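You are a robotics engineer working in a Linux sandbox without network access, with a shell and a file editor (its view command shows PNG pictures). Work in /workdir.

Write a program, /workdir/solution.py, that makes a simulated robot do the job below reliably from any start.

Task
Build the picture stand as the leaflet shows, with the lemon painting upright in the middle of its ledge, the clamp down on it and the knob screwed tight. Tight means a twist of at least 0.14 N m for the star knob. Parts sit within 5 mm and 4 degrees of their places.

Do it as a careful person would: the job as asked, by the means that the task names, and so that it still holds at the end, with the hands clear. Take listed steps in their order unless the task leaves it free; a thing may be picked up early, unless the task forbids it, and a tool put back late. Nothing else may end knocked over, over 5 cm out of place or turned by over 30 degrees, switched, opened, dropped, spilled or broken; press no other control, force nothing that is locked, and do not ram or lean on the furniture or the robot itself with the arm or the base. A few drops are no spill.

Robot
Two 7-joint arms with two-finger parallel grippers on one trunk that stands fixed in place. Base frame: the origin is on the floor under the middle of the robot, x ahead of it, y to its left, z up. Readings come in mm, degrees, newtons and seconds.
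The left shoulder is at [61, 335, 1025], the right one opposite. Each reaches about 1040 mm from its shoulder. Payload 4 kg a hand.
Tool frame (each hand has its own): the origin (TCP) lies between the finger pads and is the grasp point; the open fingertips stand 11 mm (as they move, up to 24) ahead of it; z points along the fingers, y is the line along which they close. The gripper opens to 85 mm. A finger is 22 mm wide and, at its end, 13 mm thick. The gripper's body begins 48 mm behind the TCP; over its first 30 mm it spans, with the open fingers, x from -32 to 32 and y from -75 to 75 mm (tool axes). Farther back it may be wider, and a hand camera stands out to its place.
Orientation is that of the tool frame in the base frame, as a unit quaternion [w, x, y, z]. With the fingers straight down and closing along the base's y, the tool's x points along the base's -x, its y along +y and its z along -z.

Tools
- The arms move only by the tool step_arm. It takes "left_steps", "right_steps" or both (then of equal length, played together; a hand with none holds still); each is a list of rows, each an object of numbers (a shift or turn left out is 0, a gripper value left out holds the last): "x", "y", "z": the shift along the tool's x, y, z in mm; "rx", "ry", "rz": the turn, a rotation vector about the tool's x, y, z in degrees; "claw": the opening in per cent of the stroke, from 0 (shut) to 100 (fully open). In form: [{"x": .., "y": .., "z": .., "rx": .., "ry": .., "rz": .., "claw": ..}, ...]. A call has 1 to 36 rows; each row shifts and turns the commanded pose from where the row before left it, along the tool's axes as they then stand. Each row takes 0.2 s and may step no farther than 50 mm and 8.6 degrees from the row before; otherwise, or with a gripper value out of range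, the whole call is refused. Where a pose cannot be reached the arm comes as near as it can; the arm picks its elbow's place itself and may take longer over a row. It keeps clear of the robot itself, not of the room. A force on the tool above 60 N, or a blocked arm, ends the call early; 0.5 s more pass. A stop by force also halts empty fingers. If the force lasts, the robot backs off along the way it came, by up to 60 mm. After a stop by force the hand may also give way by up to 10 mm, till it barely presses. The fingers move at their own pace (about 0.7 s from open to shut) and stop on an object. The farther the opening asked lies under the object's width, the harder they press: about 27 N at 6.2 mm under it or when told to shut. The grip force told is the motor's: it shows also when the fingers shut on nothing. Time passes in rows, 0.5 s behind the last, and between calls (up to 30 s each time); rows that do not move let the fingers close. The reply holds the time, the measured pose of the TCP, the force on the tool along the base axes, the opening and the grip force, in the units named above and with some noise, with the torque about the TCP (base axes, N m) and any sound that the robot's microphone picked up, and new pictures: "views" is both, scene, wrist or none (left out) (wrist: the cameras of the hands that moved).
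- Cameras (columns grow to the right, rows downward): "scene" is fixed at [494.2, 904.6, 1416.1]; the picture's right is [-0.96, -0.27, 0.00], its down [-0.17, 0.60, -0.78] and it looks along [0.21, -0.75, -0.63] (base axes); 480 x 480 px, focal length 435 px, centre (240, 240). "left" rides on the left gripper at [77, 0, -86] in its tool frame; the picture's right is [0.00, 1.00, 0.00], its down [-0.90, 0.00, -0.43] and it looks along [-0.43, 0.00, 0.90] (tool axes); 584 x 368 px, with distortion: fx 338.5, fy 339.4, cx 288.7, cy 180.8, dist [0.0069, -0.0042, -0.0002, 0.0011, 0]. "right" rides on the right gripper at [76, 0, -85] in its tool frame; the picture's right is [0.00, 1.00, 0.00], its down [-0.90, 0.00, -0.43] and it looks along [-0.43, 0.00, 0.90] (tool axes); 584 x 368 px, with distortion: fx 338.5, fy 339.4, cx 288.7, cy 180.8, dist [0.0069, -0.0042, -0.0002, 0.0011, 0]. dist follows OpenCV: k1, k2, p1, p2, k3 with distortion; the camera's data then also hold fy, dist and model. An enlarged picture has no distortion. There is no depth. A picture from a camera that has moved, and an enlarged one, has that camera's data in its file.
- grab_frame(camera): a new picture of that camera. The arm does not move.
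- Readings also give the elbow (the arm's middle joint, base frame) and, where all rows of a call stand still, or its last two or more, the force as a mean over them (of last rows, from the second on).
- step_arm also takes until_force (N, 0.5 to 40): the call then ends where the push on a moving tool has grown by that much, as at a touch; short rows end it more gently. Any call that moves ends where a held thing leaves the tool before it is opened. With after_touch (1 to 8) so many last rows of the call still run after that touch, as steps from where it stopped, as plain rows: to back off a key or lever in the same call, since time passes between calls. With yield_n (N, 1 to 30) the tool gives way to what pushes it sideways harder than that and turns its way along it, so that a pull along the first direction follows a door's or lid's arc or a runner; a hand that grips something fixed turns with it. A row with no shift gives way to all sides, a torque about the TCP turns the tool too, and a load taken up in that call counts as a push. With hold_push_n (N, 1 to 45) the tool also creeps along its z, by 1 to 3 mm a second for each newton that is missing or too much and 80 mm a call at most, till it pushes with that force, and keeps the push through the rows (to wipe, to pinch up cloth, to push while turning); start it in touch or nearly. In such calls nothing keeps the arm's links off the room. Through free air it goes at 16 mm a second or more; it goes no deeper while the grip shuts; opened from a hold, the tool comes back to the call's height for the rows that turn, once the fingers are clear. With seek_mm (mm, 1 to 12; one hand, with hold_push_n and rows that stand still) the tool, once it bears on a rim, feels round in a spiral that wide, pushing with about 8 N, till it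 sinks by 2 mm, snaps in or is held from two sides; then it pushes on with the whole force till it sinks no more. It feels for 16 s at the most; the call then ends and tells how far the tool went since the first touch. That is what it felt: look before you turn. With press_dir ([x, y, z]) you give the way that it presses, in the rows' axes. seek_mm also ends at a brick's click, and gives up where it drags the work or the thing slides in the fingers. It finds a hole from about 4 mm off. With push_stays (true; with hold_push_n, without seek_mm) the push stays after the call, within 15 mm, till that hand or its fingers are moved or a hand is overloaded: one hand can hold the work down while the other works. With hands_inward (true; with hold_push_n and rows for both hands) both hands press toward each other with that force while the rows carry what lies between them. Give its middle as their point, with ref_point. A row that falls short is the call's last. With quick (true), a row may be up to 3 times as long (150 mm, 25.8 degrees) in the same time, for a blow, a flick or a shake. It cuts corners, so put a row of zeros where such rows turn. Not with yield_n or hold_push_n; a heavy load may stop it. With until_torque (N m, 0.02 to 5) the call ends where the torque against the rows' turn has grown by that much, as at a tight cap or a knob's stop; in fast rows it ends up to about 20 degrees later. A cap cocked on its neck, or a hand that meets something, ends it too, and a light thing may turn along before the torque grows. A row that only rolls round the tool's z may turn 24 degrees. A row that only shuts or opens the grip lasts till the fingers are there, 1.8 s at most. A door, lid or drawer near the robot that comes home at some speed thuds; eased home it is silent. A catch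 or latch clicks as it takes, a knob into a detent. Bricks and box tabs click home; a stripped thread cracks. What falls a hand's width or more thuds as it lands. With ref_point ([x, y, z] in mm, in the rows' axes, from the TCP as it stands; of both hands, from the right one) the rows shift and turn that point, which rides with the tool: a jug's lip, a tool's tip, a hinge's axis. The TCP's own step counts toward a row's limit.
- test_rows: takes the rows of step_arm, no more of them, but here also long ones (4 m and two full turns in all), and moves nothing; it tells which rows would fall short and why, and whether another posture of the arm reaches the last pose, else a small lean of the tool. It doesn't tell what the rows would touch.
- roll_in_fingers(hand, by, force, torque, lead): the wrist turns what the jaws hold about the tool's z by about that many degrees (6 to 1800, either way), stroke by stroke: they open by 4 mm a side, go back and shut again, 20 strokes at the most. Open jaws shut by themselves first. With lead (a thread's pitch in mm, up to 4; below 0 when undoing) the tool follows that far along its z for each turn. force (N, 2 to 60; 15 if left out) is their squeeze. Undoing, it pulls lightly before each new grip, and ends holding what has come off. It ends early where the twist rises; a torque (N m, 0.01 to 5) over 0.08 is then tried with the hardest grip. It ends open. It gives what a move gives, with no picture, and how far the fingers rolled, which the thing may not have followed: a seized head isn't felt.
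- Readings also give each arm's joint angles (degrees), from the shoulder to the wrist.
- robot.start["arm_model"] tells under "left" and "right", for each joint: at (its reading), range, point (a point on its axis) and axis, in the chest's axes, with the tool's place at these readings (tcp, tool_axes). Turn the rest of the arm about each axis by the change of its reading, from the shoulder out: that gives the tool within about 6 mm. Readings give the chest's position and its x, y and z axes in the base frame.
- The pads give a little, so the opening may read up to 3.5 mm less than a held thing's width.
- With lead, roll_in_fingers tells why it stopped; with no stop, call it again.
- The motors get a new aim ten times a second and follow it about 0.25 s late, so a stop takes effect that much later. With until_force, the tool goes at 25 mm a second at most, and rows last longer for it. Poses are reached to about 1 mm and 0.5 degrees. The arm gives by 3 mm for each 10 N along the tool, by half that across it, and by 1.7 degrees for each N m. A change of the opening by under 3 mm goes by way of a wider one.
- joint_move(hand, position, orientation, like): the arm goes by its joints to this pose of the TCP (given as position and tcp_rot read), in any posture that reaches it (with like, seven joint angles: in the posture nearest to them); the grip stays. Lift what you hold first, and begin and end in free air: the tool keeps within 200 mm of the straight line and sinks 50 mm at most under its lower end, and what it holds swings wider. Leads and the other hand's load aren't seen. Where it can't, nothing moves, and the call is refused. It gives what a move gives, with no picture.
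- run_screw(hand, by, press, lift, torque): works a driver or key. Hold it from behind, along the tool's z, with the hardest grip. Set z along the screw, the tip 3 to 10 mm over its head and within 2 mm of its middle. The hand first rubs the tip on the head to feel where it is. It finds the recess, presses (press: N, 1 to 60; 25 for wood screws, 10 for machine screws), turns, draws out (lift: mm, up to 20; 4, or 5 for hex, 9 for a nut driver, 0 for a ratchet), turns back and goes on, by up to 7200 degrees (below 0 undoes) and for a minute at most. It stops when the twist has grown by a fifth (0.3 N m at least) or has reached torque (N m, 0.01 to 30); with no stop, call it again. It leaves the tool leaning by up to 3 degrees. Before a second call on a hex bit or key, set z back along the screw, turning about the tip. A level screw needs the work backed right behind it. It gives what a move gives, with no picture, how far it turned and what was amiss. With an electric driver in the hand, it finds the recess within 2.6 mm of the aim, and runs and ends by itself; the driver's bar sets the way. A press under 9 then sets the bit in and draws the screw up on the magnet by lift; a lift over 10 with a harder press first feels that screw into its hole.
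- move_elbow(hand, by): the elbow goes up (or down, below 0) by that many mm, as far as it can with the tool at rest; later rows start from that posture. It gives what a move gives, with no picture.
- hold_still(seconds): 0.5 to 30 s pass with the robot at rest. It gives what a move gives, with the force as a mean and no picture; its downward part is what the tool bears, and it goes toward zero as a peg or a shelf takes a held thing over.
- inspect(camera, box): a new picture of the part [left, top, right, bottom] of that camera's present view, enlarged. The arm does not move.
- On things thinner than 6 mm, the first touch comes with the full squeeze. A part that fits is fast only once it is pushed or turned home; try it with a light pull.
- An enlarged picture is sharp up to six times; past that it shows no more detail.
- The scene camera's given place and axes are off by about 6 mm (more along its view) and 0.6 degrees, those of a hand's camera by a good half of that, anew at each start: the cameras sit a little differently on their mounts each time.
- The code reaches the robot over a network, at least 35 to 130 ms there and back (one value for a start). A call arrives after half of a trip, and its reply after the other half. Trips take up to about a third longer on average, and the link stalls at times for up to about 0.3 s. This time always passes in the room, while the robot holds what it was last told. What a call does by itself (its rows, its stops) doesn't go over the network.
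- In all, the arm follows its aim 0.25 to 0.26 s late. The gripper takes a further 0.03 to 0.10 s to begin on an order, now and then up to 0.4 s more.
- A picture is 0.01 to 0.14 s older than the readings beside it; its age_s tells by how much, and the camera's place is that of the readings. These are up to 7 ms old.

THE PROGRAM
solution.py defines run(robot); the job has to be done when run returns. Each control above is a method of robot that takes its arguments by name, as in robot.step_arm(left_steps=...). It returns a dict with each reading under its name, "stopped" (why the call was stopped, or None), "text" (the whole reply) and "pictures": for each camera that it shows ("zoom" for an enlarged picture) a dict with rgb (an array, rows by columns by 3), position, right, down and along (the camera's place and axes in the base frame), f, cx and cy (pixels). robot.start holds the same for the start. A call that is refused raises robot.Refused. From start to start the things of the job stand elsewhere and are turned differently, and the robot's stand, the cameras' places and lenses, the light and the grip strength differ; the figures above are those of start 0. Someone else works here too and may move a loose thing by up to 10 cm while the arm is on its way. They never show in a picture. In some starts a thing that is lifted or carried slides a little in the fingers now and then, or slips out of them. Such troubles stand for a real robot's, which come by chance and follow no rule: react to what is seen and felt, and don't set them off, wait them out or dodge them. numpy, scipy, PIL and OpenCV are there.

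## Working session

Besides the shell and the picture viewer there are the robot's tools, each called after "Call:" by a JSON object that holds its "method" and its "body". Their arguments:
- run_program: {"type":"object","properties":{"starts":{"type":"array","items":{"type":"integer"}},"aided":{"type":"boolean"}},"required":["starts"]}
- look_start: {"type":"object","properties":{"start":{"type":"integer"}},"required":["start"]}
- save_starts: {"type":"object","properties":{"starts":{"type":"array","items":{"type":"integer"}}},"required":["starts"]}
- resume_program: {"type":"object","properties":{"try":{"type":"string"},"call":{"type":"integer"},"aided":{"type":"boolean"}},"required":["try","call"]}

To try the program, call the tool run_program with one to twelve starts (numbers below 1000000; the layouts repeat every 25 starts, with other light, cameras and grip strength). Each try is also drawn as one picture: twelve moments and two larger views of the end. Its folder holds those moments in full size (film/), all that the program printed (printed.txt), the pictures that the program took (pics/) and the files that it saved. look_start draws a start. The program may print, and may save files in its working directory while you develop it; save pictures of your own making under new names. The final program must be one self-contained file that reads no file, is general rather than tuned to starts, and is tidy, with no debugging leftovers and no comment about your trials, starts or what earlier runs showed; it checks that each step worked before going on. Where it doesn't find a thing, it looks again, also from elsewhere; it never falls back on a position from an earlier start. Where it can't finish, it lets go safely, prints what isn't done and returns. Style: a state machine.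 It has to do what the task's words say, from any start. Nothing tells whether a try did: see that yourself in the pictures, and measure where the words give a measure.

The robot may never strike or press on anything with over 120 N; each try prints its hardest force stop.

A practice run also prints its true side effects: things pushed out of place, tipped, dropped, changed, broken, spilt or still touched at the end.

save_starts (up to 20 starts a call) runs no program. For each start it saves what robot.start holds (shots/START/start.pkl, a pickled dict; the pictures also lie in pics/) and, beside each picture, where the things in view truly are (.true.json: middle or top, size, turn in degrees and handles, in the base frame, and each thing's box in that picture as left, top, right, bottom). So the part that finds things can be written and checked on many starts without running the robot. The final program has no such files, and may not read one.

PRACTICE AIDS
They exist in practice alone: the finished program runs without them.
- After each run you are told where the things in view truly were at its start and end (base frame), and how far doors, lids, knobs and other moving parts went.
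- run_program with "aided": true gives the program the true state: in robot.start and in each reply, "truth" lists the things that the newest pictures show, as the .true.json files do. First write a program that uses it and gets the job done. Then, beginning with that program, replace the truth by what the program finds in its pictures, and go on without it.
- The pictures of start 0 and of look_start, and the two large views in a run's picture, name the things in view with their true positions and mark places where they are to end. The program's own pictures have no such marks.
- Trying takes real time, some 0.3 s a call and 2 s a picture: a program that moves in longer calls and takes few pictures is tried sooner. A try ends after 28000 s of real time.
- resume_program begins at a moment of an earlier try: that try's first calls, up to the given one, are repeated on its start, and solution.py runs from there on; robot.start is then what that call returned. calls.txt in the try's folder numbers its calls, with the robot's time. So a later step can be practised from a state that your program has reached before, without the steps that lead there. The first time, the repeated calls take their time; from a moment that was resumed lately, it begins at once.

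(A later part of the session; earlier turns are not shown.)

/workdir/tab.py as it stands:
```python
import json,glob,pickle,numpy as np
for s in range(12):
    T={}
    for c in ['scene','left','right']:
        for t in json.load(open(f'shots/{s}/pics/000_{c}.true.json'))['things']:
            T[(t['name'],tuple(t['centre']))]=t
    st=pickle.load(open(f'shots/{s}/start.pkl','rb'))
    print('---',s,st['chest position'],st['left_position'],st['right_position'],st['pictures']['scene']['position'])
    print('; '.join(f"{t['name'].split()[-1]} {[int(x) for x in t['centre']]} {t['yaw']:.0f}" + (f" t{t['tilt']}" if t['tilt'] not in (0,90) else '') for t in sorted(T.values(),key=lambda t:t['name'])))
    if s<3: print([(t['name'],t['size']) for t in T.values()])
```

```bash
cd /workdir/dev; cat o_main.py y_dev.py t_exp3.py off.py; cat /tmp/st.py; cd ..; python3 tab.py
```

```text
# -------------------------------------------------------- the state machine

PATIENCE = 14


class Builder:
    """Each state does one step of the job, checks it and returns the next state."""

    def __init__(self, robot):
        self.cell = Cell(robot)
        self.parts = self.cell.parts
        self.eyes, self.planner = Eyes(self.cell), Planner(self.cell)
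        self.hands = Hands(self.cell, self.eyes)
        self.site = self.plan = None
        self.awkward, self.troubles = [], []

    def work(self, state):
        while state:
            dev_state(self, state)  # DEV
            try:
                state = state()
            except Trouble as trouble:
                print(f"Trouble: {trouble}")
                self.troubles.append(trouble)
                state = self.recover if len(self.troubles) < PATIENCE else self.give_up

    def survey(self):
        pictures = self.eyes.survey(float(bool(self.troubles)))
        self.eyes.learn_room(pictures)
        self.eyes.find(pictures)
        return self.search

    def search(self):
        """Looks for what is missing: round where it was, then all over the table."""
        eyes, room = self.eyes, self.cell.room
        room.clutter = max(room.clutter, 60.0 * bool(eyes.missing()))
        for part in eyes.missing():
            if part.pose is None and part.last_seen is not None:
                pictures = eyes.look_about(part.last_seen)
                eyes.review(pictures)
                eyes.find(pictures, part.last_seen)
        for variety in (0.5, 1.0, 1.0):
            if eyes.missing():
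                pictures = eyes.survey(variety)
                eyes.review(pictures)
                for part in eyes.missing():
                    part.upset = True
                eyes.find(pictures)
        if any(part.name != "block" for part in eyes.missing()):
            print("Cannot find the " + " and the ".join(part.name for part in eyes.missing()))
            return self.give_up
        room.clutter = 0.0
        if self.plan and self.plan.arm.load:
            return self.choose_way
        return self.choose_site if self.site is None else self.choose_move

    def choose_site(self):
        self.site, self.awkward = self.planner.choose_site()
        return self.choose_move

    def choose_move(self):
        base, planner = self.parts["base"], self.planner
        part = next((self.parts[name] for name in ORDER if not self.parts[name].fitted), None)
        if part is None:
            return self.finish
        if self.awkward:
            plan = planner.relay(self.awkward[-1], self.site)
        elif part.name == "mast" and not close_to(base.pose, self.site, 10.0, 4.0):
            plan = planner.move(base, base.pose, [(way_down(self.site), 0.0)])
        else:
            plan = planner.fitting(part, part.pose) or planner.relay(part, base.pose)
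        if plan is None:
            print(f"No way to go on with the {part.name}")
            return self.give_up
        self.plan = plan
        return self.take

    def take(self):
        self.hands.take(self.plan)
        return self.carry

    def choose_way(self):
        plan = self.plan
        ways = self.planner.ways_in(plan.part) if plan.fits else [(plan.way, 0.0)]
        return self.carry if self.planner.onward(plan, ways) else self.put_back

    def carry(self):
        self.hands.bring(self.plan)
        if not self.plan.fits:
            return self.set_down
        return self.start_thread if self.plan.part.name == "knob" else self.insert

    def set_down(self):
        self.hands.set_down(self.plan)
        if self.plan.part in self.awkward:
            self.awkward.remove(self.plan.part)
        return self.search

    def put_back(self):
        self.hands.put_back(self.plan)
        return self.search

    def insert(self):
        self.hands.insert(self.plan)
        self.hands.let_go(self.plan)
        if not self.hands.seated(self.plan.part):
            print("NOT SEATED")
        return self.choose_move

    def start_thread(self):
        self.hands.start_thread(self.plan)
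        return self.tighten

    def tighten(self):
        return None

    def recover(self):
        if self.cell.arms[0].table_colour is None:
            return self.survey
        trouble, plan = self.troubles[-1], self.plan
        if plan:
            self.hands.back_out(plan)
        if isinstance(trouble, StandMoved):
            self.cell.lose(self.parts["base"])
        if plan and plan.arm.load and isinstance(trouble, BadHold):
            return self.put_back
        return self.search

    def finish(self):
        return None

    def give_up(self):
        print("GIVE UP")
        return None




import pickle,time,os,copyreg
np.set_printoptions(precision=2,suppress=True,linewidth=190)
class Logged:
    """dev: counts calls and logs them"""
    def __init__(s,robot,n=0): s.r=robot; s.start=robot.start; s.Refused=robot.Refused; s.n=n; s.last=None; s.verbose=False
    def __getattr__(s,m):
        def f(**k):
            try: out=getattr(s.r,m)(**k); s.n+=1
            except s.Refused as e: print(f'   [{s.n} {m}] REFUSED',e); raise
            if 't' in out: s.last=out
            if out.get('stopped') and 'as much as was asked' not in out['stopped']: print(f'   [{s.n} {m}] STOP',out['stopped'])
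            for key in out:
                if 'sound' in key or 'heard' in key: print(f'   [{s.n}]',key,out[key])
            if s.verbose: print(out['text'])
            return out
        return f
def as_module():
    import sys,types
    m=types.ModuleType(__name__); m.__dict__.update(globals()); sys.modules[__name__]=m
def dump(obj,rig,name):
    as_module()
    r=rig.robot; rig.robot=None; pics=rig.readings.pop('pictures',None)
    pickle.dump((obj,r.n),open(f'{name}_{r.n}.pkl','wb')); rig.robot=r
def draw(pic,items,name):
    im=np.ascontiguousarray(cv2.resize(pic.rgb,None,fx=2,fy=2,interpolation=cv2.INTER_CUBIC))
    for shape,T,hid in items:
        pts=visible_edges(shape,T,pic,Boxes.join([pic.blockers,hid]))[0]
        for u,v in pic.project(apply(T,pts))[0]: cv2.circle(im,(int((u*2+.5)*4),int((v*2+.5)*4)),5,(0,255,0),-1,cv2.LINE_AA,2)
    cv2.imwrite(name+'.jpg',im[...,::-1])
def v6(T): return np.r_[T[:3,3],rotvec(T[:3,:3])]
DRAW=True
def dev_state(b,state):
    r=b.cell.rig.robot; p=b.plan
    print(f'[{r.n}] t={b.cell.rig.readings["t"]:.0f} cpu={time.process_time():.0f} {state.__name__}',*( [p.part.name,p.arm.name,f'cost {p.cost:.0f} w {p.width:.0f} grasp',p.grasp[:3,3].round(),p.grasp[:3,2].round(1),'fits' if p.fits else p.way[-1][:2,3].round()] if state.__name__=='take' else []),flush=True)
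    grips={n:q.grips for n,q in b.parts.items()}
    for q in b.parts.values(): q.grips=None
    dump((b,state.__name__),b.cell.rig,'s_'+state.__name__)
    for n,q in b.parts.items(): q.grips=grips[n]
def dev_measure(e,bodies,pictures,arm):
    base=e.parts['base']; beam=bodies[base].pose@BEAM; n=e.cell.rig.robot.n
    out=[f'base {bodies[base].support:.2f} {(v6(inv(base.pose)@bodies[base].pose)[[0,1,5]]).round(1)}']
    for p,b in bodies.items():
        if p is base: continue
        if arm and p is arm.load: out.append(f'HELD {p.name} {b.seen:.0f} {b.support:.2f} {b.weakest:.2f} d{v6(inv(arm.pose)@b.pose@inv(p.hold)).round(1)} at{v6(inv(beam@p.seat)@b.pose).round(1)}')
        elif p is list(bodies)[-1-bool(arm)] or b.seen>25 and b.support<0.4: out.append(f'{p.name} {b.seen:.0f} {b.support:.2f} {b.weakest:.2f} {v6(inv(beam@p.seat)@b.pose).round(1)}')
    print(f'    [{n}]','; '.join(out).replace('  ',' '))
    if DRAW:
        for i,pic in enumerate(pictures):
            draw(pic,[(b.shape,b.pose,Boxes.join([c.shape.boxes.at(c.pose) for c in bodies.values() if c is not b])) for b in bodies.values()],f'm{n}_{i}')
def dev_confirm(e,part,body,pictures):
    n=e.cell.rig.robot.n
    print(f"    [{n}] confirm", part.name, round(body.seen), round(body.support, 2), round(body.weakest, 2), v6(inv(part.pose) @ body.pose).round(1))
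    if DRAW and not borne_out(body) and body.seen>25:
        for i,pic in enumerate(pictures): draw(pic,[(part.shape,body.pose,e.cell.things(part))],f'c{n}_{part.name.replace(" ","")}_{i}')
def load_state(path,robot=None):
    as_module()
    (b,name),n=pickle.load(open(path,'rb'))
    fresh=make_parts()
    for k,q in b.parts.items():
        for a in ('grips','shape','rests','layings','twins','lookalikes','seat','entry'): setattr(q,a,getattr(fresh[k],a))
    if robot: b.cell.rig.robot=Logged(robot,n)
    return b,name
def run(robot):
    global PATIENCE
    PATIENCE=int(open('/workdir/dev/PATIENCE').read())
    if robot.start['t']>0:
        b,name=load_state(open('/workdir/dev/RESUME').read().strip(),robot); b.troubles=[t for t in b.troubles[-1:] if name=='recover']; b.cell.rig.readings.update(robot.start)
    else: b,name=Builder(Logged(robot)),'survey'
    b.work(getattr(b,name))
def run(robot):
    b,name=load_state('/workdir/runs/016_start10/s_take_323.pkl',robot); c=b.cell; arm=b.plan.arm; plan=b.plan
    c.rig.readings.update(robot.start)
    for T in plan.take_path: print(v6(inv(plan.part.pose)@T@inv(plan.grasp)))
    sc=robot.grab_frame(camera='scene')['pictures']['scene']
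    d=np.array([790,-231,840])-sc['position']; u=sc['cx']+sc['f']*(d@sc['right'])/(d@sc['along']); v=sc['cy']+sc['f']*(d@sc['down'])/(d@sc['along'])
    k=[0]
    def snap():
        k[0]+=1; im=robot.inspect(camera='scene',box=[u-55,v-55,u+55,v+55])['pictures']['zoom']['rgb']; cv2.imwrite(f'z{k[0]:02d}.jpg',im[...,::-1])
        print(k[0],v6(arm.pose),arm.force,arm.opening)
    path=b.hands.approach(plan); snap()
    for pose, spare in zip(path[1:-2], (26.0, 13.0, 4.0)):
        print(arm.line(pose, pace=3.0, until_force=8.0)); arm.grip(plan.width + spare); snap()
    arm.grip(0); snap()
    for p in path[-2:]: print(arm.line(p,pace=4.0,rest=3)); snap()
    for z in (20,40): print(arm.line(raised(path[-1],z),pace=4.0,rest=3)); snap()
import pickle,time,sys,glob
def load_code(*parts):
    src=''.join(open(f).read() for p in parts for f in sorted(glob.glob(f'/workdir/dev/{p}_*.py')))
    return src
class FakeRobot:
    class Refused(Exception): pass
    def __init__(s,start): s.start=start
def load_survey(path):
    D=pickle.load(open(path,'rb')); c=Cell(FakeRobot(D['start']))
    pics=[Picture(l['data'],c.rig.arms[l['h']],l['position'],Boxes(**l['blockers'])) for l in D['log']]
    return c,pics
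def tile(ims,cols,out='/tmp/m.png',scale=1.0):
    h=max(i.shape[0] for i in ims);w=max(i.shape[1] for i in ims)
    ims=[np.pad(i,((0,h-i.shape[0]),(0,w-i.shape[1]),(0,0))) for i in ims];ims+=[ims[0]*0]*(-len(ims)%cols)
    M=np.concatenate([np.concatenate(ims[i:i+cols],1) for i in range(0,len(ims),cols)])[...,::-1]
    cv2.imwrite(out,cv2.resize(M,None,fx=scale,fy=scale,interpolation=cv2.INTER_AREA))
def teleport(c):
    def travel(arm,q):
        T=arm.kin.forward(q)[0][0]; x,y,z,w=Rotation.from_matrix(T[:3,:3]).as_quat()
        c.rig.readings.update({arm.name+'_position':T[:3,3],arm.name+'_tcp_rot':[w,x,y,z],arm.name+'_joint angles':q}); arm.aim=T
    c.travel=travel
def true_poses(things,table=740):
    out={};LIE=turn(EX,-90)
    for t in things:
        n=t['name'].split()[-1];x,y,z=t['centre'];F=frame((x,y,table),rot(EZ,t['yaw']))
        if n=='post': n='right post' if 'right post' not in out else 'left post'; out[n]=F@shift(0,-90.5,8)@LIE
        elif n=='mast': out[n]=F@shift(0,-145,7)@LIE
        elif n=='ledge': out[n]=F@shift(y=13.7)
        elif n=='clamp': out[n]=F@shift(0,-23,16.4)@LIE
        elif n=='painting': out[n]=F@shift(z=6); out['rest']=F
        elif n in('base','rail','knob','block'): out[n]=F
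    return out
def layout(s):
    import json
    T={}
    for c in ['scene','left','right']:
        for t in json.load(open(f'/workdir/shots/{s}/pics/000_{c}.true.json'))['things']: T[(t['name'],tuple(t['centre']))]=t
    P=true_poses(sorted(T.values(),key=lambda t:t['centre'][1]))
    if 'block' not in P: P['block']=frame({3:(745,-395,740),5:(695,-295,740)}[s],rot(EZ,-90))
    return P
def surveyed(s):
    import os
    c,pics=load_survey(f'/workdir/runs/009_start{s}/log.pkl'); f=f'/tmp/mounts9_{s}.pkl'
    if not os.path.exists(f): calibrate(c.arms,pics); pickle.dump([a.mount for a in c.arms],open(f,'wb'))
    for a,m in zip(c.arms,pickle.load(open(f,'rb'))): a.mount=m
    return c,pics
def known(s):
    import os
    c=Cell(FakeRobot(pickle.load(open(f'/workdir/shots/{s}/start.pkl','rb')))); f=f'/tmp/room9_{s}.pkl'
    if not os.path.exists(f):
        d,pics=surveyed(s)
        for a in d.arms: a.table_colour=table_colour([p for p in pics if p.arm is a],740)
        survey_room(d.room,pics); pickle.dump(vars(d.room),open(f,'wb'))
    vars(c.room).update(pickle.load(open(f,'rb'))); c.room.clutter=0
    for n,T in layout(s).items(): c.parts[n].pose=T
    c.parts['block'].pose=frame((c.room.front+209,c.room.wall+280,740)); c.parts['knob'].pose=c.parts['knob'].pose@turn(EZ,30)
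    return c
# load a pickled state offline
exec(open('/workdir/dev/off.py').read()); exec(load_code(*'abcdefghijklmnop')); exec(open('/workdir/dev/y_dev.py').read())
import pickle
class U(pickle.Unpickler):
    def find_class(s,m,n):
        if n in globals() and not m.startswith(('numpy','scipy','builtins','functools')): return globals()[n]
        return super().find_class(m,n)
def state(path):
    (b,name),n=U(open(path,'rb')).load(); fresh=make_parts()
    for k,q in b.parts.items():
        for a in ('grips','shape','rests','layings','twins','lookalikes','seat','entry'): setattr(q,a,getattr(fresh[k],a))
    return b
from collections import Counter
def desc(grip,gs): return dict(Counter(tuple(int(v) for v in np.round(grip.poses[g][:3,2]*10))+(int(np.sign(np.round(grip.poses[g][2,0],2))),) for g in gs))
def why(b,name):
    c=b.cell; pl=b.planner; p=b.parts[name]
    for arm in c.arms:
        sp=Space(arm.kin,c.obstacles(p),TRUNK)
        for grip in p.grips:
            al=np.arange(len(grip.cost))
            take=Choices(sp,grip.poses,grip.width,takings(p,p.pose),al,grip.width+14); put=Choices(sp,grip.poses,grip.width,[(partial(putting,w),0) for w,_ in pl.ways_in(p)],al,grip.width+14)
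            both=np.intersect1d(take.grasp,put.grasp)
            print(arm.name,grip.width,len(al),'\n take',desc(grip,set(take.grasp)),'\n put',desc(grip,set(put.grasp)),'\n both',desc(grip,both))
            if len(both): print(' tracks put',desc(grip,put.tracks(both)),'take',desc(grip,take.tracks(both)))
--- 0 [0.2, -0.0, 1024.8] [439.5, 135.3, 1105.4] [429.0, -165.3, 1073.9] [ 494.2  904.6 1416.1]
clamp [712, -145, 769] 10; ledge [595, -270, 758] -88; block [695, -295, 749] -90; painting [870, -208, 826] -115; mast [672, 232, 747] -92; post [661, 292, 748] -95; post [606, 347, 748] -92; base [713, 56, 766] -11; knob [601, -101, 761] 94; rail [642, 502, 749] -27
[('stand base', [272.0, 205.0, 52.0]), ('long mast', [28.0, 14.0, 290.0]), ('side post', [20.0, 16.0, 181.0]), ('side post', [20.0, 16.0, 181.0]), ('canvas ledge', [220.0, 61.0, 36.0]), ('top rail', [220.0, 28.0, 18.0]), ('lemon painting', [200.0, 17.0, 160.0]), ('canvas clamp', [50.0, 62.0, 59.0]), ('star knob', [27.0, 30.0, 43.0]), ('knob block', [60.0, 60.0, 19.0])]
--- 1 [-0.1, 0.1, 1024.8] [444.1, 118.7, 1037.8] [477.7, -259.3, 1007.9] [ 348.2  820.2 1471. ]
clamp [695, -134, 769] -34; ledge [596, -228, 758] -84; block [695, -245, 749] -90; painting [828, -186, 826] -87; mast [695, 286, 747] -85; rest [828, -186, 751] -87; post [640, 341, 748] -88; post [637, 435, 748] -101; base [690, 91, 766] -26; knob [713, -346, 761] 102; rail [638, 534, 749] -4
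[('stand base', [272.0, 205.0, 52.0]), ('long mast', [28.0, 14.0, 290.0]), ('side post', [20.0, 16.0, 181.0]), ('side post', [20.0, 16.0, 181.0]), ('canvas ledge', [220.0, 61.0, 36.0]), ('top rail', [220.0, 28.0, 18.0]), ('lemon painting', [200.0, 17.0, 160.0]), ('canvas clamp', [50.0, 62.0, 59.0]), ('star knob', [27.0, 30.0, 43.0]), ('knob block', [60.0, 60.0, 19.0]), ('painting rest', [120.0, 70.0, 22.0])]
--- 2 [-0.0, -0.2, 1024.8] [522.4, 149.5, 1035.5] [433.3, -153.0, 1071.7] [  76.8  955.4 1671.8]
clamp [903, -125, 769] -107; ledge [545, -230, 758] 91; block [695, -245, 749] -90; painting [795, -235, 826] -88; mast [671, 261, 747] -92; post [708, 357, 748] -88; post [629, 416, 748] -86; base [672, 65, 766] 166; knob [685, -161, 761] -3; rail [653, 488, 749] -3
[('stand base', [272.0, 205.0, 52.0]), ('long mast', [28.0, 14.0, 290.0]), ('side post', [20.0, 16.0, 181.0]), ('side post', [20.0, 16.0, 181.0]), ('canvas ledge', [220.0, 61.0, 36.0]), ('top rail', [220.0, 28.0, 18.0]), ('lemon painting', [200.0, 17.0, 160.0]), ('canvas clamp', [50.0, 62.0, 59.0]), ('star knob', [27.0, 30.0, 43.0]), ('knob block', [60.0, 60.0, 19.0])]
--- 3 [0.0, 0.2, 1024.8] [373.4, 47.0, 1032.7] [427.0, -336.5, 1073.3] [ 334.2  399.6 1708.3]
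clamp [724, -273, 769] -95; ledge [607, -433, 758] 99; painting [952, -272, 826] -85; mast [702, 117, 747] -82; post [660, 188, 748] -96; post [662, 245, 748] -97; base [693, -74, 766] -167; knob [575, -243, 761] -48; rail [808, 357, 749] 154
--- 4 [0.1, 0.1, 1024.9] [514.0, 176.1, 1040.4] [502.9, -205.1, 1022.2] [ 379.6  849.8 1562.7]
clamp [708, -125, 769] -50; ledge [581, -263, 758] -94; block [695, -245, 749] -90; painting [880, -168, 826] -92; mast [649, 295, 747] -93; post [592, 350, 748] -94; post [638, 396, 748] -91; base [636, 96, 766] -99; knob [621, -104, 761] 137; rail [680, 544, 749] -71
--- 5 [0.0, 0.1, 1024.6] [517.3, 167.1, 1040.6] [417.4, -193.5, 1089.4] [ 134.4  927.7 1655.8]
clamp [822, -14, 769] -82; ledge [575, -283, 758] 91; painting [907, -229, 826] -57; mast [676, 203, 747] -90; post [670, 248, 748] -89; post [663, 293, 748] -90; base [657, 0, 766] -90; knob [523, -64, 761] 6; rail [712, 391, 749] -154
--- 6 [-0.0, 0.1, 1024.6] [438.0, 140.3, 1089.7] [488.6, -237.9, 1002.7] [-175.  1129.6 1967.7]
clamp [743, -130, 769] -154; ledge [627, -272, 758] -97; block [745, -245, 749] -90; painting [897, -216, 826] -78; mast [711, 275, 747] -97; post [670, 354, 748] -87; post [703, 394, 748] -90; base [738, 118, 766] 0; knob [723, -349, 761] 115; rail [708, 488, 749] -24
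--- 7 [-0.1, -0.1, 1024.6] [431.4, 159.2, 1082.4] [438.7, -137.4, 1045.6] [ 396.2  934.6 1472.3]
clamp [675, -68, 769] 164; ledge [572, -116, 758] -90; block [695, -195, 749] -90; painting [840, -158, 826] -123; mast [719, 322, 747] -95; post [662, 382, 748] -92; post [736, 471, 748] -122; base [727, 139, 766] -175; knob [727, -292, 761] 158; rail [808, 595, 749] 6
--- 8 [0.0, 0.0, 1024.8] [419.4, 188.2, 1092.9] [422.5, -181.6, 1083.3] [ 450.5  593.  1688.4]
clamp [635, -382, 769] -116; ledge [533, -236, 758] 94; block [695, -295, 749] -90; painting [894, -154, 826] -103; mast [672, 244, 747] -91; post [615, 306, 748] -92; post [620, 380, 748] -89; base [661, 98, 766] -178; knob [619, -176, 761] 124; rail [698, 492, 749] 179
--- 9 [0.1, -0.1, 1024.8] [489.9, 235.3, 1029.4] [494.6, -225.6, 1018.4] [ 568.7  946.9 1464.9]
clamp [779, -335, 769] 171; ledge [598, -170, 758] 93; block [745, -245, 749] -90; painting [883, -190, 826] -59; mast [731, 273, 747] -89; post [674, 339, 748] -104; post [662, 412, 748] -92; base [732, 110, 766] 9; knob [722, -127, 761] -115; rail [720, 538, 749] -48
--- 10 [-0.2, 0.0, 1024.9] [498.9, 215.4, 1023.4] [429.8, -163.6, 1083.1] [ 258.6  774.5 1501.5]
clamp [806, 63, 769] 39; ledge [573, -278, 758] -79; block [695, -295, 749] -90; painting [811, -231, 826] -85; mast [690, 250, 747] -90; post [646, 303, 748] -96; post [640, 353, 748] -88; base [628, 52, 766] -92; knob [588, -129, 761] 154; rail [641, 487, 749] -136
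--- 11 [-0.2, -0.1, 1024.8] [531.6, 112.2, 1025.0] [505.7, -370.9, 1012.1] [ 109.8 1287.7 1955.9]
clamp [813, -440, 769] -46; ledge [573, -370, 758] 111; block [695, -395, 749] -90; painting [841, -236, 826] -82; mast [664, 112, 747] -99; rest [841, -236, 751] -82; post [729, 207, 748] -87; post [672, 287, 748] -65; base [649, -91, 766] -92; knob [688, -313, 761] 151; rail [700, 379, 749] -2
```

```bash
cd /workdir/dev; cat i_fit.py j_find.py; cat /tmp/t12.py /tmp/t11.py
```

```text
# ----------------------------------------------------------- model fitting

def visible_edges(shape, T, picture, blockers, spacing=4.0):
    """Edge samples in view: model points, model tangents, whether outline, and length in mm."""
    camera = picture.pose
    eye = apply(inv(T), camera[:3, 3])
    pixel = np.linalg.norm(eye - shape.middle) / picture.f
    stride = max(1, int(spacing * pixel / 1.5))
    rows = shape.rows[stride // 2::stride]
    core, tangent, n1, n2, radius = rows[:, :3], rows[:, 3:6], rows[:, 6:9], rows[:, 9:12], rows[:, 12:13]
    view = unit(eye - core)
    f1, f2 = (view * n1).sum(1), (view * n2).sum(1)
    crease = (f1 > 0.06) & (f2 > 0.06)
    side = unit(np.cross(tangent, view))
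    side *= np.sign((side * (n1 + n2)).sum(1, keepdims=True))
    normal = np.where(crease[:, None], unit(n1 + n2), side)
    points = core + radius * normal
    keep = np.maximum(f1, f2) > 0.0
    keep &= ~(crease & ((radius[:, 0] > 2.5) | ((n1 * n2).sum(1) > 0.5)))
    keep &= np.abs((tangent * view).sum(1)) < 0.95
    placed = apply(T, points)
    keep &= picture.inside(picture.project(placed, camera)[0], 5.0) & (placed[:, 2] > TABLE_HEIGHT + 3.5)
    index = np.flatnonzero(keep)
    index = index[~hidden(eye, points[index] + 1.2 * view[index], shape.boxes, 1.0)]
    index = index[~hidden(camera[:3, 3], apply(T, points[index] + 1.2 * view[index]), blockers, 0.3)]
    return points[index], tangent[index], ~crease[index], rows[index, 13] * stride


def edge_candidates(picture, pixels, along, normals, reach):
    """Offsets in pixels and strengths of the three best edges across each sample."""
    offsets = np.arange(-reach - 3, reach + 4, dtype=float)
    spots = (pixels[:, None, None] + normals[:, None, None] * offsets[:, None]
             + along[:, None, None] * np.array([-3.0, -1.0, 1.0, 3.0])[:, None, None]).astype(np.float32)
    spots = spots.reshape(len(pixels), -1, 2)
    profile = cv2.remap(picture.tone, spots, None, cv2.INTER_LINEAR, borderMode=cv2.BORDER_REPLICATE)
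    profile = profile.reshape(len(pixels), 4, -1, 3).mean(1)
    slope = (profile[:, 3:-1] - profile[:, 1:-3]) * 0.75 + (profile[:, 4:] - profile[:, :-4]) * 0.125
    chroma = slope - slope.mean(2, keepdims=True)
    g = np.sqrt((slope ** 2).mean(2) + 6.0 * (chroma ** 2).mean(2))
    left, middle, right = g[:, :-2], g[:, 1:-1], g[:, 2:]
    strength = np.where((middle >= left) & (middle > right), middle, 0.0)
    fine = offsets[3:-3] + 0.5 * (left - right) / np.minimum(left - 2 * middle + right, -1e-6)
    best = np.argsort(-strength, 1)[:, :3]
    return np.take_along_axis(fine, best, 1), np.take_along_axis(strength, best, 1)


class Freedom:
    """A small unknown motion about a pivot frame; spread holds its six deviations (mm, degrees)."""

    def __init__(self, pivot, spread):
        self.pivot, self.spread = pivot, np.maximum(np.asarray(spread, float), 1e-3)
        self.back, self.x = np.linalg.inv(pivot), np.zeros(6)

    def change(self):
        return self.pivot @ frame(self.x[:3], rot(self.x[3:])) @ self.back

    def slopes(self, points, normals):
        lever = np.cross(points - self.pivot[:3, 3], normals)
        return np.c_[normals @ self.pivot[:3, :3], np.radians(lever) @ self.pivot[:3, :3]]


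class Body:
    """A shape whose pose is fitted.

    Seen is the length of its edges in view and support the share that the pictures bear out;
    weakest is that share for the edges that fix it along its worst axis.
    """

    def __init__(self, shape, start, *freedoms):
        self.shape, self.start, self.freedoms = shape, start, freedoms
        self.support = self.weakest = self.seen = 0.0

    @property
    def pose(self):
        T = self.start
        for freedom in self.freedoms[::-1]:
            T = freedom.change() @ T
        return T


class Evidence:
    """The edges found in one picture near where a body's pose predicts them."""

    def __init__(self, body, picture, wobble, blockers, reach):
        self.body, self.picture, self.wobble = body, picture, wobble
        T = wobble.change() @ body.pose
        self.points, tangents, outline, self.length = visible_edges(body.shape, T, picture, blockers)
        if len(self.points) < 4:
            return
        placed = apply(T, self.points)
        pixels, depth = picture.project(placed)
        along = unit(picture.project(apply(T, self.points + 0.5 * tangents))[0] - pixels)
        self.normals, self.scale = along[:, ::-1] * (1, -1), depth / picture.f
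        span = int(np.clip(reach / np.median(self.scale), 3, 45))
        offsets, strength = edge_candidates(picture, pixels, along, self.normals, span)
        self.found = (pixels * self.normals).sum(1)[:, None] + offsets
        self.quality = strength ** 2 / (strength ** 2 + 0.025 ** 2) * (strength > 0.008)
        self.quality *= 0.5 + 0.5 * strength / (strength.max(1, keepdims=True) + 1e-6)
        self.sigma = np.hypot(np.where(outline, 0.2, 0.4), 0.35 * self.scale)
        across = np.c_[self.normals, -(self.normals * (pixels - picture.centre)).sum(1) / picture.f]
        across = across @ picture.pose[:3, :3].T
        self.slopes = {f: f.slopes(placed, across) for f in (wobble, *body.freedoms)}
        self.counts = (self.length * np.where(outline, 1.0, 0.5))[:, None] * (across @ T[:3, :3]) ** 2

    def pull(self, slack):
        """Miss in mm, likeness and weight of each sample, with the candidates judged at the given slack."""
        pixels = self.picture.project(apply(self.wobble.change() @ self.body.pose, self.points))[0]
        miss = (self.found - (pixels * self.normals).sum(1)[:, None]) * self.scale[:, None]
        like = self.quality / (1.0 + (miss / np.hypot(slack, 1.5 * self.sigma)[:, None]) ** 2 / 2) ** 2
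        best = like.argmax(1)[:, None]
        miss, like = (np.take_along_axis(v, best, 1)[:, 0] for v in (miss, like))
        return miss, like, like * self.length / 15.0 / (self.sigma ** 2 + 0.25 * slack ** 2)


def fit_bodies(bodies, pictures, hiders, reach=6.0):
    """Fits the bodies' freedoms to the pictures' edges; each viewpoint may be a little off."""
    wobbles = {}
    for picture in pictures:
        place = picture.pose[:3, 3]
        same = [w for w in wobbles.values() if np.linalg.norm(w.pivot[:3, 3] - place) < 1.0]
        wobbles[picture] = same[0] if same else Freedom(picture.pose, (0.4, 0.4, 0.4, 0.07, 0.07, 0.07))
    freedoms = list(dict.fromkeys([f for body in bodies for f in body.freedoms] + list(wobbles.values())))
    slots = {f: np.arange(6 * k, 6 * k + 6) for k, f in enumerate(freedoms)}
    prior = np.concatenate([f.spread for f in freedoms]) ** -2.0
    for window in reach / 2.0 ** np.arange(np.ceil(np.log2(reach)) + 1):
        solids = {body: body.shape.boxes.at(body.pose) for body in bodies}
        evidence = [Evidence(body, picture, wobbles[picture], Boxes.join(
                        [picture.blockers, hiders] + [solids[b] for b in bodies if b is not body]), window + 0.5)
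                    for body in bodies for picture in pictures]
        for slack in window * np.array([0.5, 0.35, 0.25, 0.2] if window > 1.0 else [0.4, 0.2, 0.0, 0.0]):
            H, g = np.diag(prior), -prior * np.concatenate([f.x for f in freedoms])
            tally = {body: np.zeros((2, 3)) for body in bodies}
            for item in (item for item in evidence if len(item.points) >= 4):
                miss, like, w = item.pull(slack)
                J, where = np.hstack(list(item.slopes.values())), np.concatenate([slots[f] for f in item.slopes])
                H[np.ix_(where, where)] += (J.T * w) @ J
                g[where] += (J.T * w) @ miss
                tally[item.body] += like @ item.counts, item.counts.sum(0)
            step = np.linalg.solve(H, g)
            for f in freedoms:
                f.x = f.x + step[slots[f]]
    for body, (support, seen) in tally.items():
        body.support, body.seen = support.sum() / max(seen.sum(), 1.0), seen.sum()
        body.weakest = ((support + 3.0 * body.support) / (seen + 3.0)).min()


# ------------------------------------------------------------ finding things

DIRECTIONS = 16
LEMON_SPOTS = {"lemon": ((-35, 48), (35, 48), (0, 72)), "teal": ((-70, 130), (70, 130), (40, 145), (-40, 145)),
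               "cloth": ((-85, 12), (85, 12))}


def table_colour(pictures, table):
    grid = Grid(560.0, 900.0, -420.0, 600.0, 8.0)
    return np.median(np.concatenate([
        p.from_above(p.tone, grid, table)[p.from_above(p.unblocked(), grid, table, cv2.INTER_NEAREST) > 0]
        for p in pictures]), 0)


def colour_of(picture, material, blur=1.0):
    """An image in which the material stands out from the table, and a mask of where it may be."""
    ratio = cv2.GaussianBlur(picture.tone, (0, 0), blur) / picture.arm.table_colour + 0.02
    light, blue = ratio.mean(2), ratio[..., 2] / ratio[..., 0]
    if material == "beech":
        return np.log(light), (light > 1.06) & (blue < 1.13)
    if material == "walnut":
        purple = np.log(ratio[..., 0] * ratio[..., 2] / ratio[..., 1] ** 2)
        return 6.0 * np.clip(purple, 0.0, 0.06), (purple > 0.025) & (blue < 1.11)
    if material == "plastic":
        return np.log(blue), (light < 1.15) & (blue > 1.17) & (blue < 1.42)
    if material == "canvas":
        return np.clip((blue - 1.3) / 0.2, 0.0, 1.0) * light ** 2 * 0.5, blue > 1.35
    masks = {"teal": blue > 1.4, "lemon": blue < 0.75, "cloth": (blue > 1.07) & (blue < 1.35),
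             "paper": (light > 1.15) & (blue > 1.13), "off table": blue > 1.09}
    return light, masks[material]


class Overhead:
    """Where a material and its edges lie on level planes, by the vote of several pictures."""

    def __init__(self, pictures, grid, material, hiders=None):
        self.grid, self.layers, self.sources = grid, {}, []
        for picture in pictures:
            scale = (picture.pose[2, 3] - TABLE_HEIGHT + 40.0) / picture.f
            contrast, mask = colour_of(picture, material, float(np.clip(0.6 * grid.step / scale, 0.8, 6.0)))
            seen = picture.unblocked(hiders) > 0
            self.sources.append((picture, np.dstack([contrast, mask, seen]).astype(np.float32)))

    def layer(self, z):
        """Edge strength by outward direction, the material's share, and the number of views."""
        z = 4.0 * round(z / 4.0)
        if z not in self.layers:
            total = np.zeros((4,) + self.grid.shape, np.float32)
            for picture, image in self.sources:
                contrast, mask, seen = cv2.split(picture.from_above(image, self.grid, z))
                seen = cv2.erode((seen > 0.99).astype(np.float32), np.ones((3, 3)))
                gx, gy = (-cv2.Sobel(contrast, cv2.CV_32F, *order, scale=0.125) for order in ((0, 1), (1, 0)))
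                norm = np.sqrt(gx ** 2 + gy ** 2 + 0.03 ** 2)
                total += seen * np.stack([gx / norm, gy / norm, mask, seen])
            gx, gy, share = total[:3] / np.maximum(total[3], 1.0)
            size = np.hypot(gx, gy) + 1e-6
            angles = np.arange(DIRECTIONS) * 2 * np.pi / DIRECTIONS
            edges = [np.maximum(gx * float(np.cos(a)) + gy * float(np.sin(a)), 0) ** 3 / size ** 2 for a in angles]
            self.layers[z] = [cv2.dilate(e, np.ones((2, 2))) for e in edges], share, total[3]
        return self.layers[z]


def top_outline(shape, rest):
    """Points of a resting shape's outline from above, with outward angles and weights."""
    rows = shape.rows
    n1, n2, tangent = (rows[:, k:k + 3] @ rest[:3, :3].T for k in (6, 9, 3))
    outward = unit(np.cross(tangent, EZ))
    outward *= np.sign((outward * (n1 + n2)).sum(1, keepdims=True))
    points = apply(rest, rows[:, :3]) + rows[:, 12:13] * (outward + 0.5 * EZ)
    keep = (np.maximum(n1[:, 2], n2[:, 2]) > 0.3) & (np.minimum(n1[:, 2], n2[:, 2]) < 0.1)
    keep &= (np.abs(tangent[:, 2]) < 0.7) & (np.abs((outward * (n1 + n2)).sum(1)) > 0.3)
    beside = points + 2.5 * outward
    beside[:, 2] = -5.0
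    keep &= ~hidden(1e5 * EZ, beside, shape.boxes.at(rest))
    points, angle = points[keep], np.arctan2(outward[keep, 1], outward[keep, 0])
    side = np.round(angle / (np.pi / 2) + 0.01).astype(int) % 4
    chosen = [np.flatnonzero(side == k) for k in range(4)]
    chosen = [c[np.linspace(0, len(c) - 1, min(len(c) // 2 + 1, 12)).astype(int)] for c in chosen if len(c)]
    return [(points[c], angle[c]) for c in chosen]


def likely_poses(part, rest, overhead, table, count=6):
    """The best matches of a resting part's outline, as (score, pose)."""
    grid, sides = overhead.grid, top_outline(part.shape, rest)
    period = 360.0
    for twin in part.lookalikes:
        R = (rest @ twin @ inv(rest))[:3, :3]
        if R[2, 2] > 0.99 and abs(heading(R)) > 1.0:
            period = min(period, abs(heading(R)))
    reach = max(np.linalg.norm(points[:, :2], axis=1).max() for points, _ in sides)
    yaws = np.linspace(0.0, period, int(np.radians(period) * max(reach, 35.0) / (2.2 * grid.step)) + 1)[:-1]
    pad, (h, w) = int(reach / grid.step) + 4, grid.shape
    padded = {}

    def shifted(z, index, xy):
        key = round(z / 4.0), index
        if key not in padded:
            edges, share, _ = overhead.layer(z)
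            padded[key] = np.pad(share if index is None else edges[index], pad)
        r, c = np.round(xy / grid.step).astype(int) + pad
        return padded[key][r:r + h, c:c + w]

    peaks = []
    for yaw in yaws:
        R = rot(EZ, yaw)[:2, :2]
        edge, inside = np.ones((h, w), np.float32), np.zeros((h, w), np.float32)
        for points, angles in sides:
            angles = angles + np.radians(yaw)
            bins = np.round(angles * DIRECTIONS / (2 * np.pi)).astype(int) % DIRECTIONS
            spots, heights = points[:, :2] @ R.T, table + points[:, 2]
            inner = spots - 4.5 * np.c_[np.cos(angles), np.sin(angles)]
            edge *= 0.15 + sum(shifted(*v) for v in zip(heights, bins, spots)) / len(spots)
            inside += sum(shifted(z, None, xy) for z, xy in zip(heights[::3], inner[::3])) / len(inner[::3])
        score = (edge ** (1.0 / len(sides)) - 0.15) * (0.3 + 0.7 * inside / len(sides))
        for _ in range(3):
            _, best, _, (c, r) = cv2.minMaxLoc(score)
            peaks.append((best, *grid.place(r - 0.5, c - 0.5), yaw))
            cv2.circle(score, (c, r), int(15.0 / grid.step), 0.0, -1)
    kept = []
    for peak in sorted(peaks, reverse=True):
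        if len(kept) < count and all(np.hypot(peak[1] - k[1], peak[2] - k[2]) > 14.0
                                     or abs(wrap((peak[3] - k[3]) * 360.0 / period)) * period / 360.0 > 20.0
                                     for k in kept):
            kept.append(peak)
    return [(score, frame((x, y, table), rot(EZ, yaw)) @ rest) for score, x, y, yaw in kept]


def lemons_seen(T, pictures, blockers):
    """From -1 to 1: how well the colours on the painting's face agree with the pose T."""
    votes = []
    for picture, solids in zip(pictures, blockers):
        eye = picture.pose[:3, 3]
        if unit(apply(inv(T), eye) - 80.0 * EZ)[1] > -0.2:
            continue
        for material, spots in LEMON_SPOTS.items():
            points = apply(T, [(x, -9.0, z) for x, z in spots])
            pixels = picture.project(points)[0]
            pixels = pixels[picture.inside(pixels, 3.0) & ~hidden(eye, points, solids)].round().astype(int)
            if len(pixels):
                votes += list(2.0 * colour_of(picture, material)[1][pixels[:, 1], pixels[:, 0]] - 1.0)
    return sum(votes) / (len(votes) + 2.0)


def on_table(shape, T, shift_spread=4.0):
    """The freedom of a shape that lies on the table."""
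    return Freedom(frame(apply(T, shape.middle)),
                   (shift_spread, shift_spread, 0, 0, 0, 1.5 + 50.0 * shift_spread / shape.size))


def refit(part, T, pictures, things, reach=6.0):
    """The body of a part that lies on the table near the pose T."""
    body = Body(part.shape, T, on_table(part.shape, T))
    fit_bodies([body], pictures, things, reach)
    return body


def locate(part, pictures, overhead, rests, things, table):
    """The best reading of where a part lies, clear of the known things, as (quality, pose)."""
    candidates = [c for rest in rests for c in likely_poses(part, rest, overhead, table, 8)]
    candidates.sort(key=lambda c: -c[0])
    candidates = [(score, T) for score, T in candidates if gap(part.shape.boxes.at(T[None]), things)[0] > -5.0]
    results = [(0.0, None)]
    for score, T in candidates[:5]:
        if score < max(0.2, 0.7 * candidates[0][0]):
            break
        fit = refit(part, T, pictures, things)
        pose, quality = fit.pose, np.sqrt(score * fit.support) * min(1.0, fit.seen / 60.0)
        if part.material == "canvas":
            blockers = [Boxes.join([p.blockers, things]) for p in pictures]
            agreement, k = max((lemons_seen(pose @ twin, pictures, blockers), -k)
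                               for k, twin in enumerate(part.lookalikes))
            pose, quality = pose @ part.lookalikes[-k], quality * (0.8 + 0.3 * agreement)
        results.append((quality, pose))
    print("   ", part.name, [round(float(r[0]), 2) for r in results[1:]])  # DEV
    return max(results, key=lambda r: r[0])


def survey_room(room, pictures):
    """Finds the table's front edge, the wall at its right end and the leaflet's foot."""
    grid = Grid(380.0, 1200.0, -800.0, 800.0, 4.0)
    xs, ys = grid.place(np.arange(grid.shape[0]), np.zeros(grid.shape[0]))[:, 0], grid.y0 + 4.0 * np.arange(grid.shape[1])
    _, off, views_seen = Overhead(pictures, grid, "off table").layer(room.table)

    def border(places, share, seen):
        """Where, along the places, what isn't the table gives way to the table."""
        vote = np.cumsum((2.0 * share - 1.0) * np.minimum(seen, 20.0))
        return places[np.argmax(vote)] + grid.step / 2 if vote.max() > 40.0 else None

    seen = views_seen > 0
    middle = seen & (np.abs(ys - 50.0) < 450.0)
    room.front = border(xs[xs < 700], *(v[xs < 700] for v in share_of(off, middle, 1))) or room.front
    band = seen & ((xs > room.front + 30.0) & (xs < 900.0))[:, None]
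    wall = border(ys[ys < -400], *(v[ys < -400] for v in share_of(off, band, 0)))
    room.wall = room.wall if wall is None else wall + 5.0
    paper = (Overhead(pictures, grid, "paper").layer(room.table)[1] > 0.7) & (xs > 760.0)[:, None] & (ys > room.wall + 200.0)
    paper = ndimage.binary_opening(ndimage.binary_closing(paper, iterations=2), iterations=2)
    labels, n = ndimage.label(paper)
    if n:
        sheet = labels == 1 + np.argmax(np.bincount(labels.ravel())[1:])
        foot = np.c_[xs[sheet.argmax(0)], ys][sheet.any(0)]
        room.place_leaflet(foot)


def share_of(values, where, axis):
    count = where.sum(axis)
    return (values * where).sum(axis) / np.maximum(count, 1), count


exec(open('/workdir/dev/off.py').read()); exec(load_code(*'abcdefghijkl'))
np.set_printoptions(precision=0,suppress=True,linewidth=190)
def takings(part,pose): return [(partial(taking,pose),0.0)]
for s in map(int,sys.argv[1:]):
    c=known(s); P=c.parts; pl=Planner(c); t=time.time()
    S=[x for x in pl.sites()]; site=S[-5][0]
    p=P['painting']; p0=p.pose; out=[]
    print('==',s,'painting',p0[:2,3],round(heading(p0)),'site',site[:2,3],'wall',round(c.room.wall),'front',c.room.front,'leaflet',c.room.leaflet[:2,3],round(c.room.leaflet_half),flush=True)
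    P['rest'].pose=None
    with pl.imagining(site,p):
        for dx in (0,-40,-80,-120):
            row=[]
            for dpsi in (-60,-40,-26,-13,0,13,26,40,60):
                T=moved(p0@turn(EZ,dpsi),(dx,0,0))
                room=gap(Boxes.join([P['rest'].shape.boxes.at(T@shift(z=-6)),p.shape.boxes.at(T)]).at(np.eye(4)[None]),Boxes.join([c.things(p),c.room.boxes().some([0,1,2,4])]))[0]
                q=pl.fitting(p,T)
                row.append((f'{q.arm.name[0]}{q.cost:3.0f}' if q else '  - ')+('x' if room<5 else ' '))
            print(f'{dx:5d}',*row,flush=True)
exec(open('/workdir/dev/off.py').read()); exec(load_code(*'abcdefghijkl'))
np.set_printoptions(precision=0,suppress=True,linewidth=190)
for s in map(int,sys.argv[1:]):
    c=known(s); P=c.parts; pl=Planner(c); t=time.time()
    site,awk=pl.choose_site(); out=[f'{time.time()-t:.0f}s']
    def relay(p):
        q=pl.relay(p,site)
        if q is None: out.append(f'[{p.name} NO RELAY]'); return False
        p.pose=q.way[-1]; out.append(f'[{p.name}->{q.arm.name[0]}{q.cost:.0f} {p.pose[:2,3]}]'); return True
    for p in awk: relay(p)
    q=pl.move(P['base'],P['base'].pose,[(way_down(site),0)]); out.append('base '+('----' if q is None else f'{q.arm.name[0]}{q.cost:.0f}'))
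    P['base'].pose=site
    for n in ORDER:
        p=P[n]
        for k in range(3):
            q=pl.fitting(p,p.pose)
            if q or not relay(p): break
        out.append(f'{n[:5]} '+('----' if q is None else f'{q.arm.name[0]}{q.cost:.0f}'))
        p.pose=site@BEAM@p.seat; p.fitted=True
    print('==',s,site[:2,3],round(heading(site)),*out,round(time.time()-t),flush=True)
```

View /workdir/start0/pics/000_scene.png

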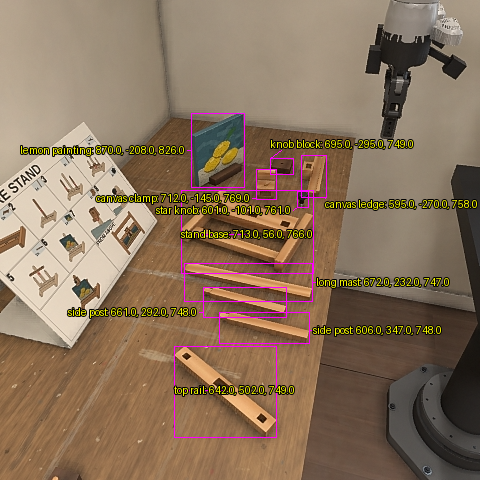

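```bash
cd /workdir; ls runs/016_start10 | head -150; ls runs/017_start10; tail -60 runs/016_start10/printed.txt
```

```text
calls.txt
film.png
m150_0.jpg
m150_1.jpg
m150_2.jpg
m155_0.jpg
m155_1.jpg
m155_2.jpg
m164_0.jpg
m164_1.jpg
m164_2.jpg
m170_0.jpg
m170_1.jpg
m170_2.jpg
m176_0.jpg
m176_1.jpg
m191_0.jpg
m199_0.jpg
m199_1.jpg
m199_2.jpg
m204_0.jpg
m204_1.jpg
m204_2.jpg
m210_0.jpg
m210_1.jpg
m210_2.jpg
m216_0.jpg
m216_1.jpg
m237_0.jpg
m247_0.jpg
m247_1.jpg
m247_2.jpg
m254_0.jpg
m254_1.jpg
m254_2.jpg
m264_0.jpg
m264_1.jpg
m264_2.jpg
m270_0.jpg
m270_1.jpg
m287_0.jpg
m297_0.jpg
m297_1.jpg
m297_2.jpg
m301_0.jpg
m301_1.jpg
m301_2.jpg
m308_0.jpg
m308_1.jpg
m308_2.jpg
m317_0.jpg
m317_1.jpg
m317_2.jpg
m323_0.jpg
m323_1.jpg
m343_0.jpg
m350_0.jpg
m350_1.jpg
m350_2.jpg
m355_0.jpg
m355_1.jpg
m355_2.jpg
m361_0.jpg
m361_1.jpg
m361_2.jpg
m367_0.jpg
m367_1.jpg
m383_0.jpg
m389_0.jpg
m389_1.jpg
m389_2.jpg
m393_0.jpg
m393_1.jpg
m393_2.jpg
m400_0.jpg
m400_1.jpg
m400_2.jpg
m406_0.jpg
m406_1.jpg
m422_0.jpg
m428_0.jpg
m428_1.jpg
m428_2.jpg
m434_0.jpg
m434_1.jpg
m434_2.jpg
m440_0.jpg
m440_1.jpg
m440_2.jpg
m446_0.jpg
m446_1.jpg
m446_2.jpg
m452_0.jpg
m452_1.jpg
m452_2.jpg
m457_0.jpg
m457_1.jpg
m457_2.jpg
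printed.txt
s_carry_188.pkl
s_carry_233.pkl
s_carry_284.pkl
s_carry_340.pkl
s_carry_380.pkl
s_carry_419.pkl
s_choose_move_176.pkl
s_choose_move_216.pkl
s_choose_move_270.pkl
s_choose_move_323.pkl
s_choose_move_367.pkl
s_choose_move_406.pkl
s_insert_146.pkl
s_insert_195.pkl
s_insert_243.pkl
s_insert_293.pkl
s_insert_346.pkl
s_insert_385.pkl
s_start_thread_424.pkl
s_take_176.pkl
s_take_216.pkl
s_take_270.pkl
s_take_323.pkl
s_take_367.pkl
s_take_406.pkl
s_tighten_457.pkl
solution.py
calls.txt
film.png
printed.txt
solution.py
z01.jpg
z02.jpg
z03.jpg
z04.jpg
z05.jpg
z06.jpg
z07.jpg
z08.jpg
z09.jpg
right_position: [591.2, 54.8, 1005.0]
right_tcp_rot: [-0.056, 0.78, -0.098, 0.616]
right_ft_force: [-2.1, 0.8, 2.6]
right_ft_torque: [-0.03, -0.08, -0.02]
right_finger_gap: 26.8
right_gripper_force: 37.3
right_joint angles: [43.1, 45.2, -25.3, 103.3, 112.9, 77.7, -153.2]
right_elbow: [280.9, -131.3, 1323.1]
right joints allow a turn about the tool's z of: [50.0, -330.0]
chest position: [-0.3, 0.0, 1024.9]
chest axes: [[1.0, 0.0, 0.0001], [0.0, 1.0, 0.0], [-0.0001, 0.0, 1.0]]
    turned -7.8 [-2.1  0.8  2.6]
t: 841.2
left_position: [607.0, 199.6, 1048.4]
left_tcp_rot: [0.533, 0.74, 0.393, -0.117]
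left_ft_force: [0.2, 0.7, 0.3]
left_mean force: [0.02, -0.07, -0.18]
left_ft_torque: [0.02, 0.0, -0.01]
left_finger_gap: 64.3
left_gripper_force: 0.1
left_joint angles: [-16.9, 35.5, 0.0, 92.5, -70.0, 76.6, -4.5]
left_elbow: [292.2, 405.8, 1366.7]
right_position: [591.5, 54.7, 1005.0]
right_tcp_rot: [-0.056, 0.78, -0.098, 0.616]
right_ft_force: [-1.6, 0.6, 2.4]
right_mean force: [-2.36, 0.1, 2.92]
right_ft_torque: [-0.04, -0.02, -0.02]
right_finger_gap: 26.8
right_gripper_force: 36.8
right_joint angles: [43.1, 45.2, -25.3, 103.2, 112.9, 77.7, -153.1]
right_elbow: [280.9, -131.3, 1323.1]
chest position: [-0.3, 0.0, 1024.9]
chest axes: [[1.0, 0.0, 0.0001], [0.0, 1.0, 0.0], [-0.0001, 0.0, 1.0]]
taken
taken
3.13 times; it has an f, cx and cy of its own
    [452] base 0.70 [ 0.6 1. -0.3]; clamp 898 0.71 0.55 [-0.9 4.5 -0.8 -1.6 -0.1 0.5]; HELD knob 488 0.57 0.45 d[-0.  0. -0.1 -0.1 -0.4 0. ] at[ -0.7 -0.4 -10.5  0.  2.1 137.8]
t: 851.0
left_position: [607.1, 199.6, 1048.4]
left_tcp_rot: [0.533, 0.74, 0.393, -0.117]
left_ft_force: [0.2, -0.1, 0.2]
left_ft_torque: [-0.01, -0.01, 0.0]
left_finger_gap: 64.3
left_gripper_force: 0.1
left_joint angles: [-16.9, 35.5, 0.0, 92.5, -70.0, 76.6, -4.5]
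left_elbow: [292.2, 405.8, 1366.7]
right_position: [589.3, 54.9, 1005.4]
right_tcp_rot: [-0.055, 0.78, -0.097, 0.616]
right_ft_force: [0.0, 0.2, 3.2]
right_ft_torque: [0.01, -0.13, 0.06]
right_finger_gap: 26.8
right_gripper_force: 36.5
right_joint angles: [43.3, 45.1, -25.4, 103.3, 112.6, 77.9, -153.0]
right_elbow: [280.0, -129.6, 1321.5]
right joints allow a turn about the tool's z of: [50.0, -330.0]
chest position: [-0.2, 0.0, 1024.9]
chest axes: [[1.0, 0.0, 0.0], [0.0, 1.0, 0.0], [0.0, 0.0, 1.0]]
    pull False -2.8 [0.  0.2 3.2]
    [457] base 0.68 [-0.1 -1.  0. ]; clamp 952 0.71 0.56 [-0.8 3.4 -0.8 -1.5 -0.1 0.6]; HELD knob 493 0.58 0.45 d[-0.  0.  0.1 -0.1 -0.1 0.1] at[ -0.6 -0.4 -9.4 -0.1  2.1 137.9]
[457] t=852 cpu=114 tighten
```

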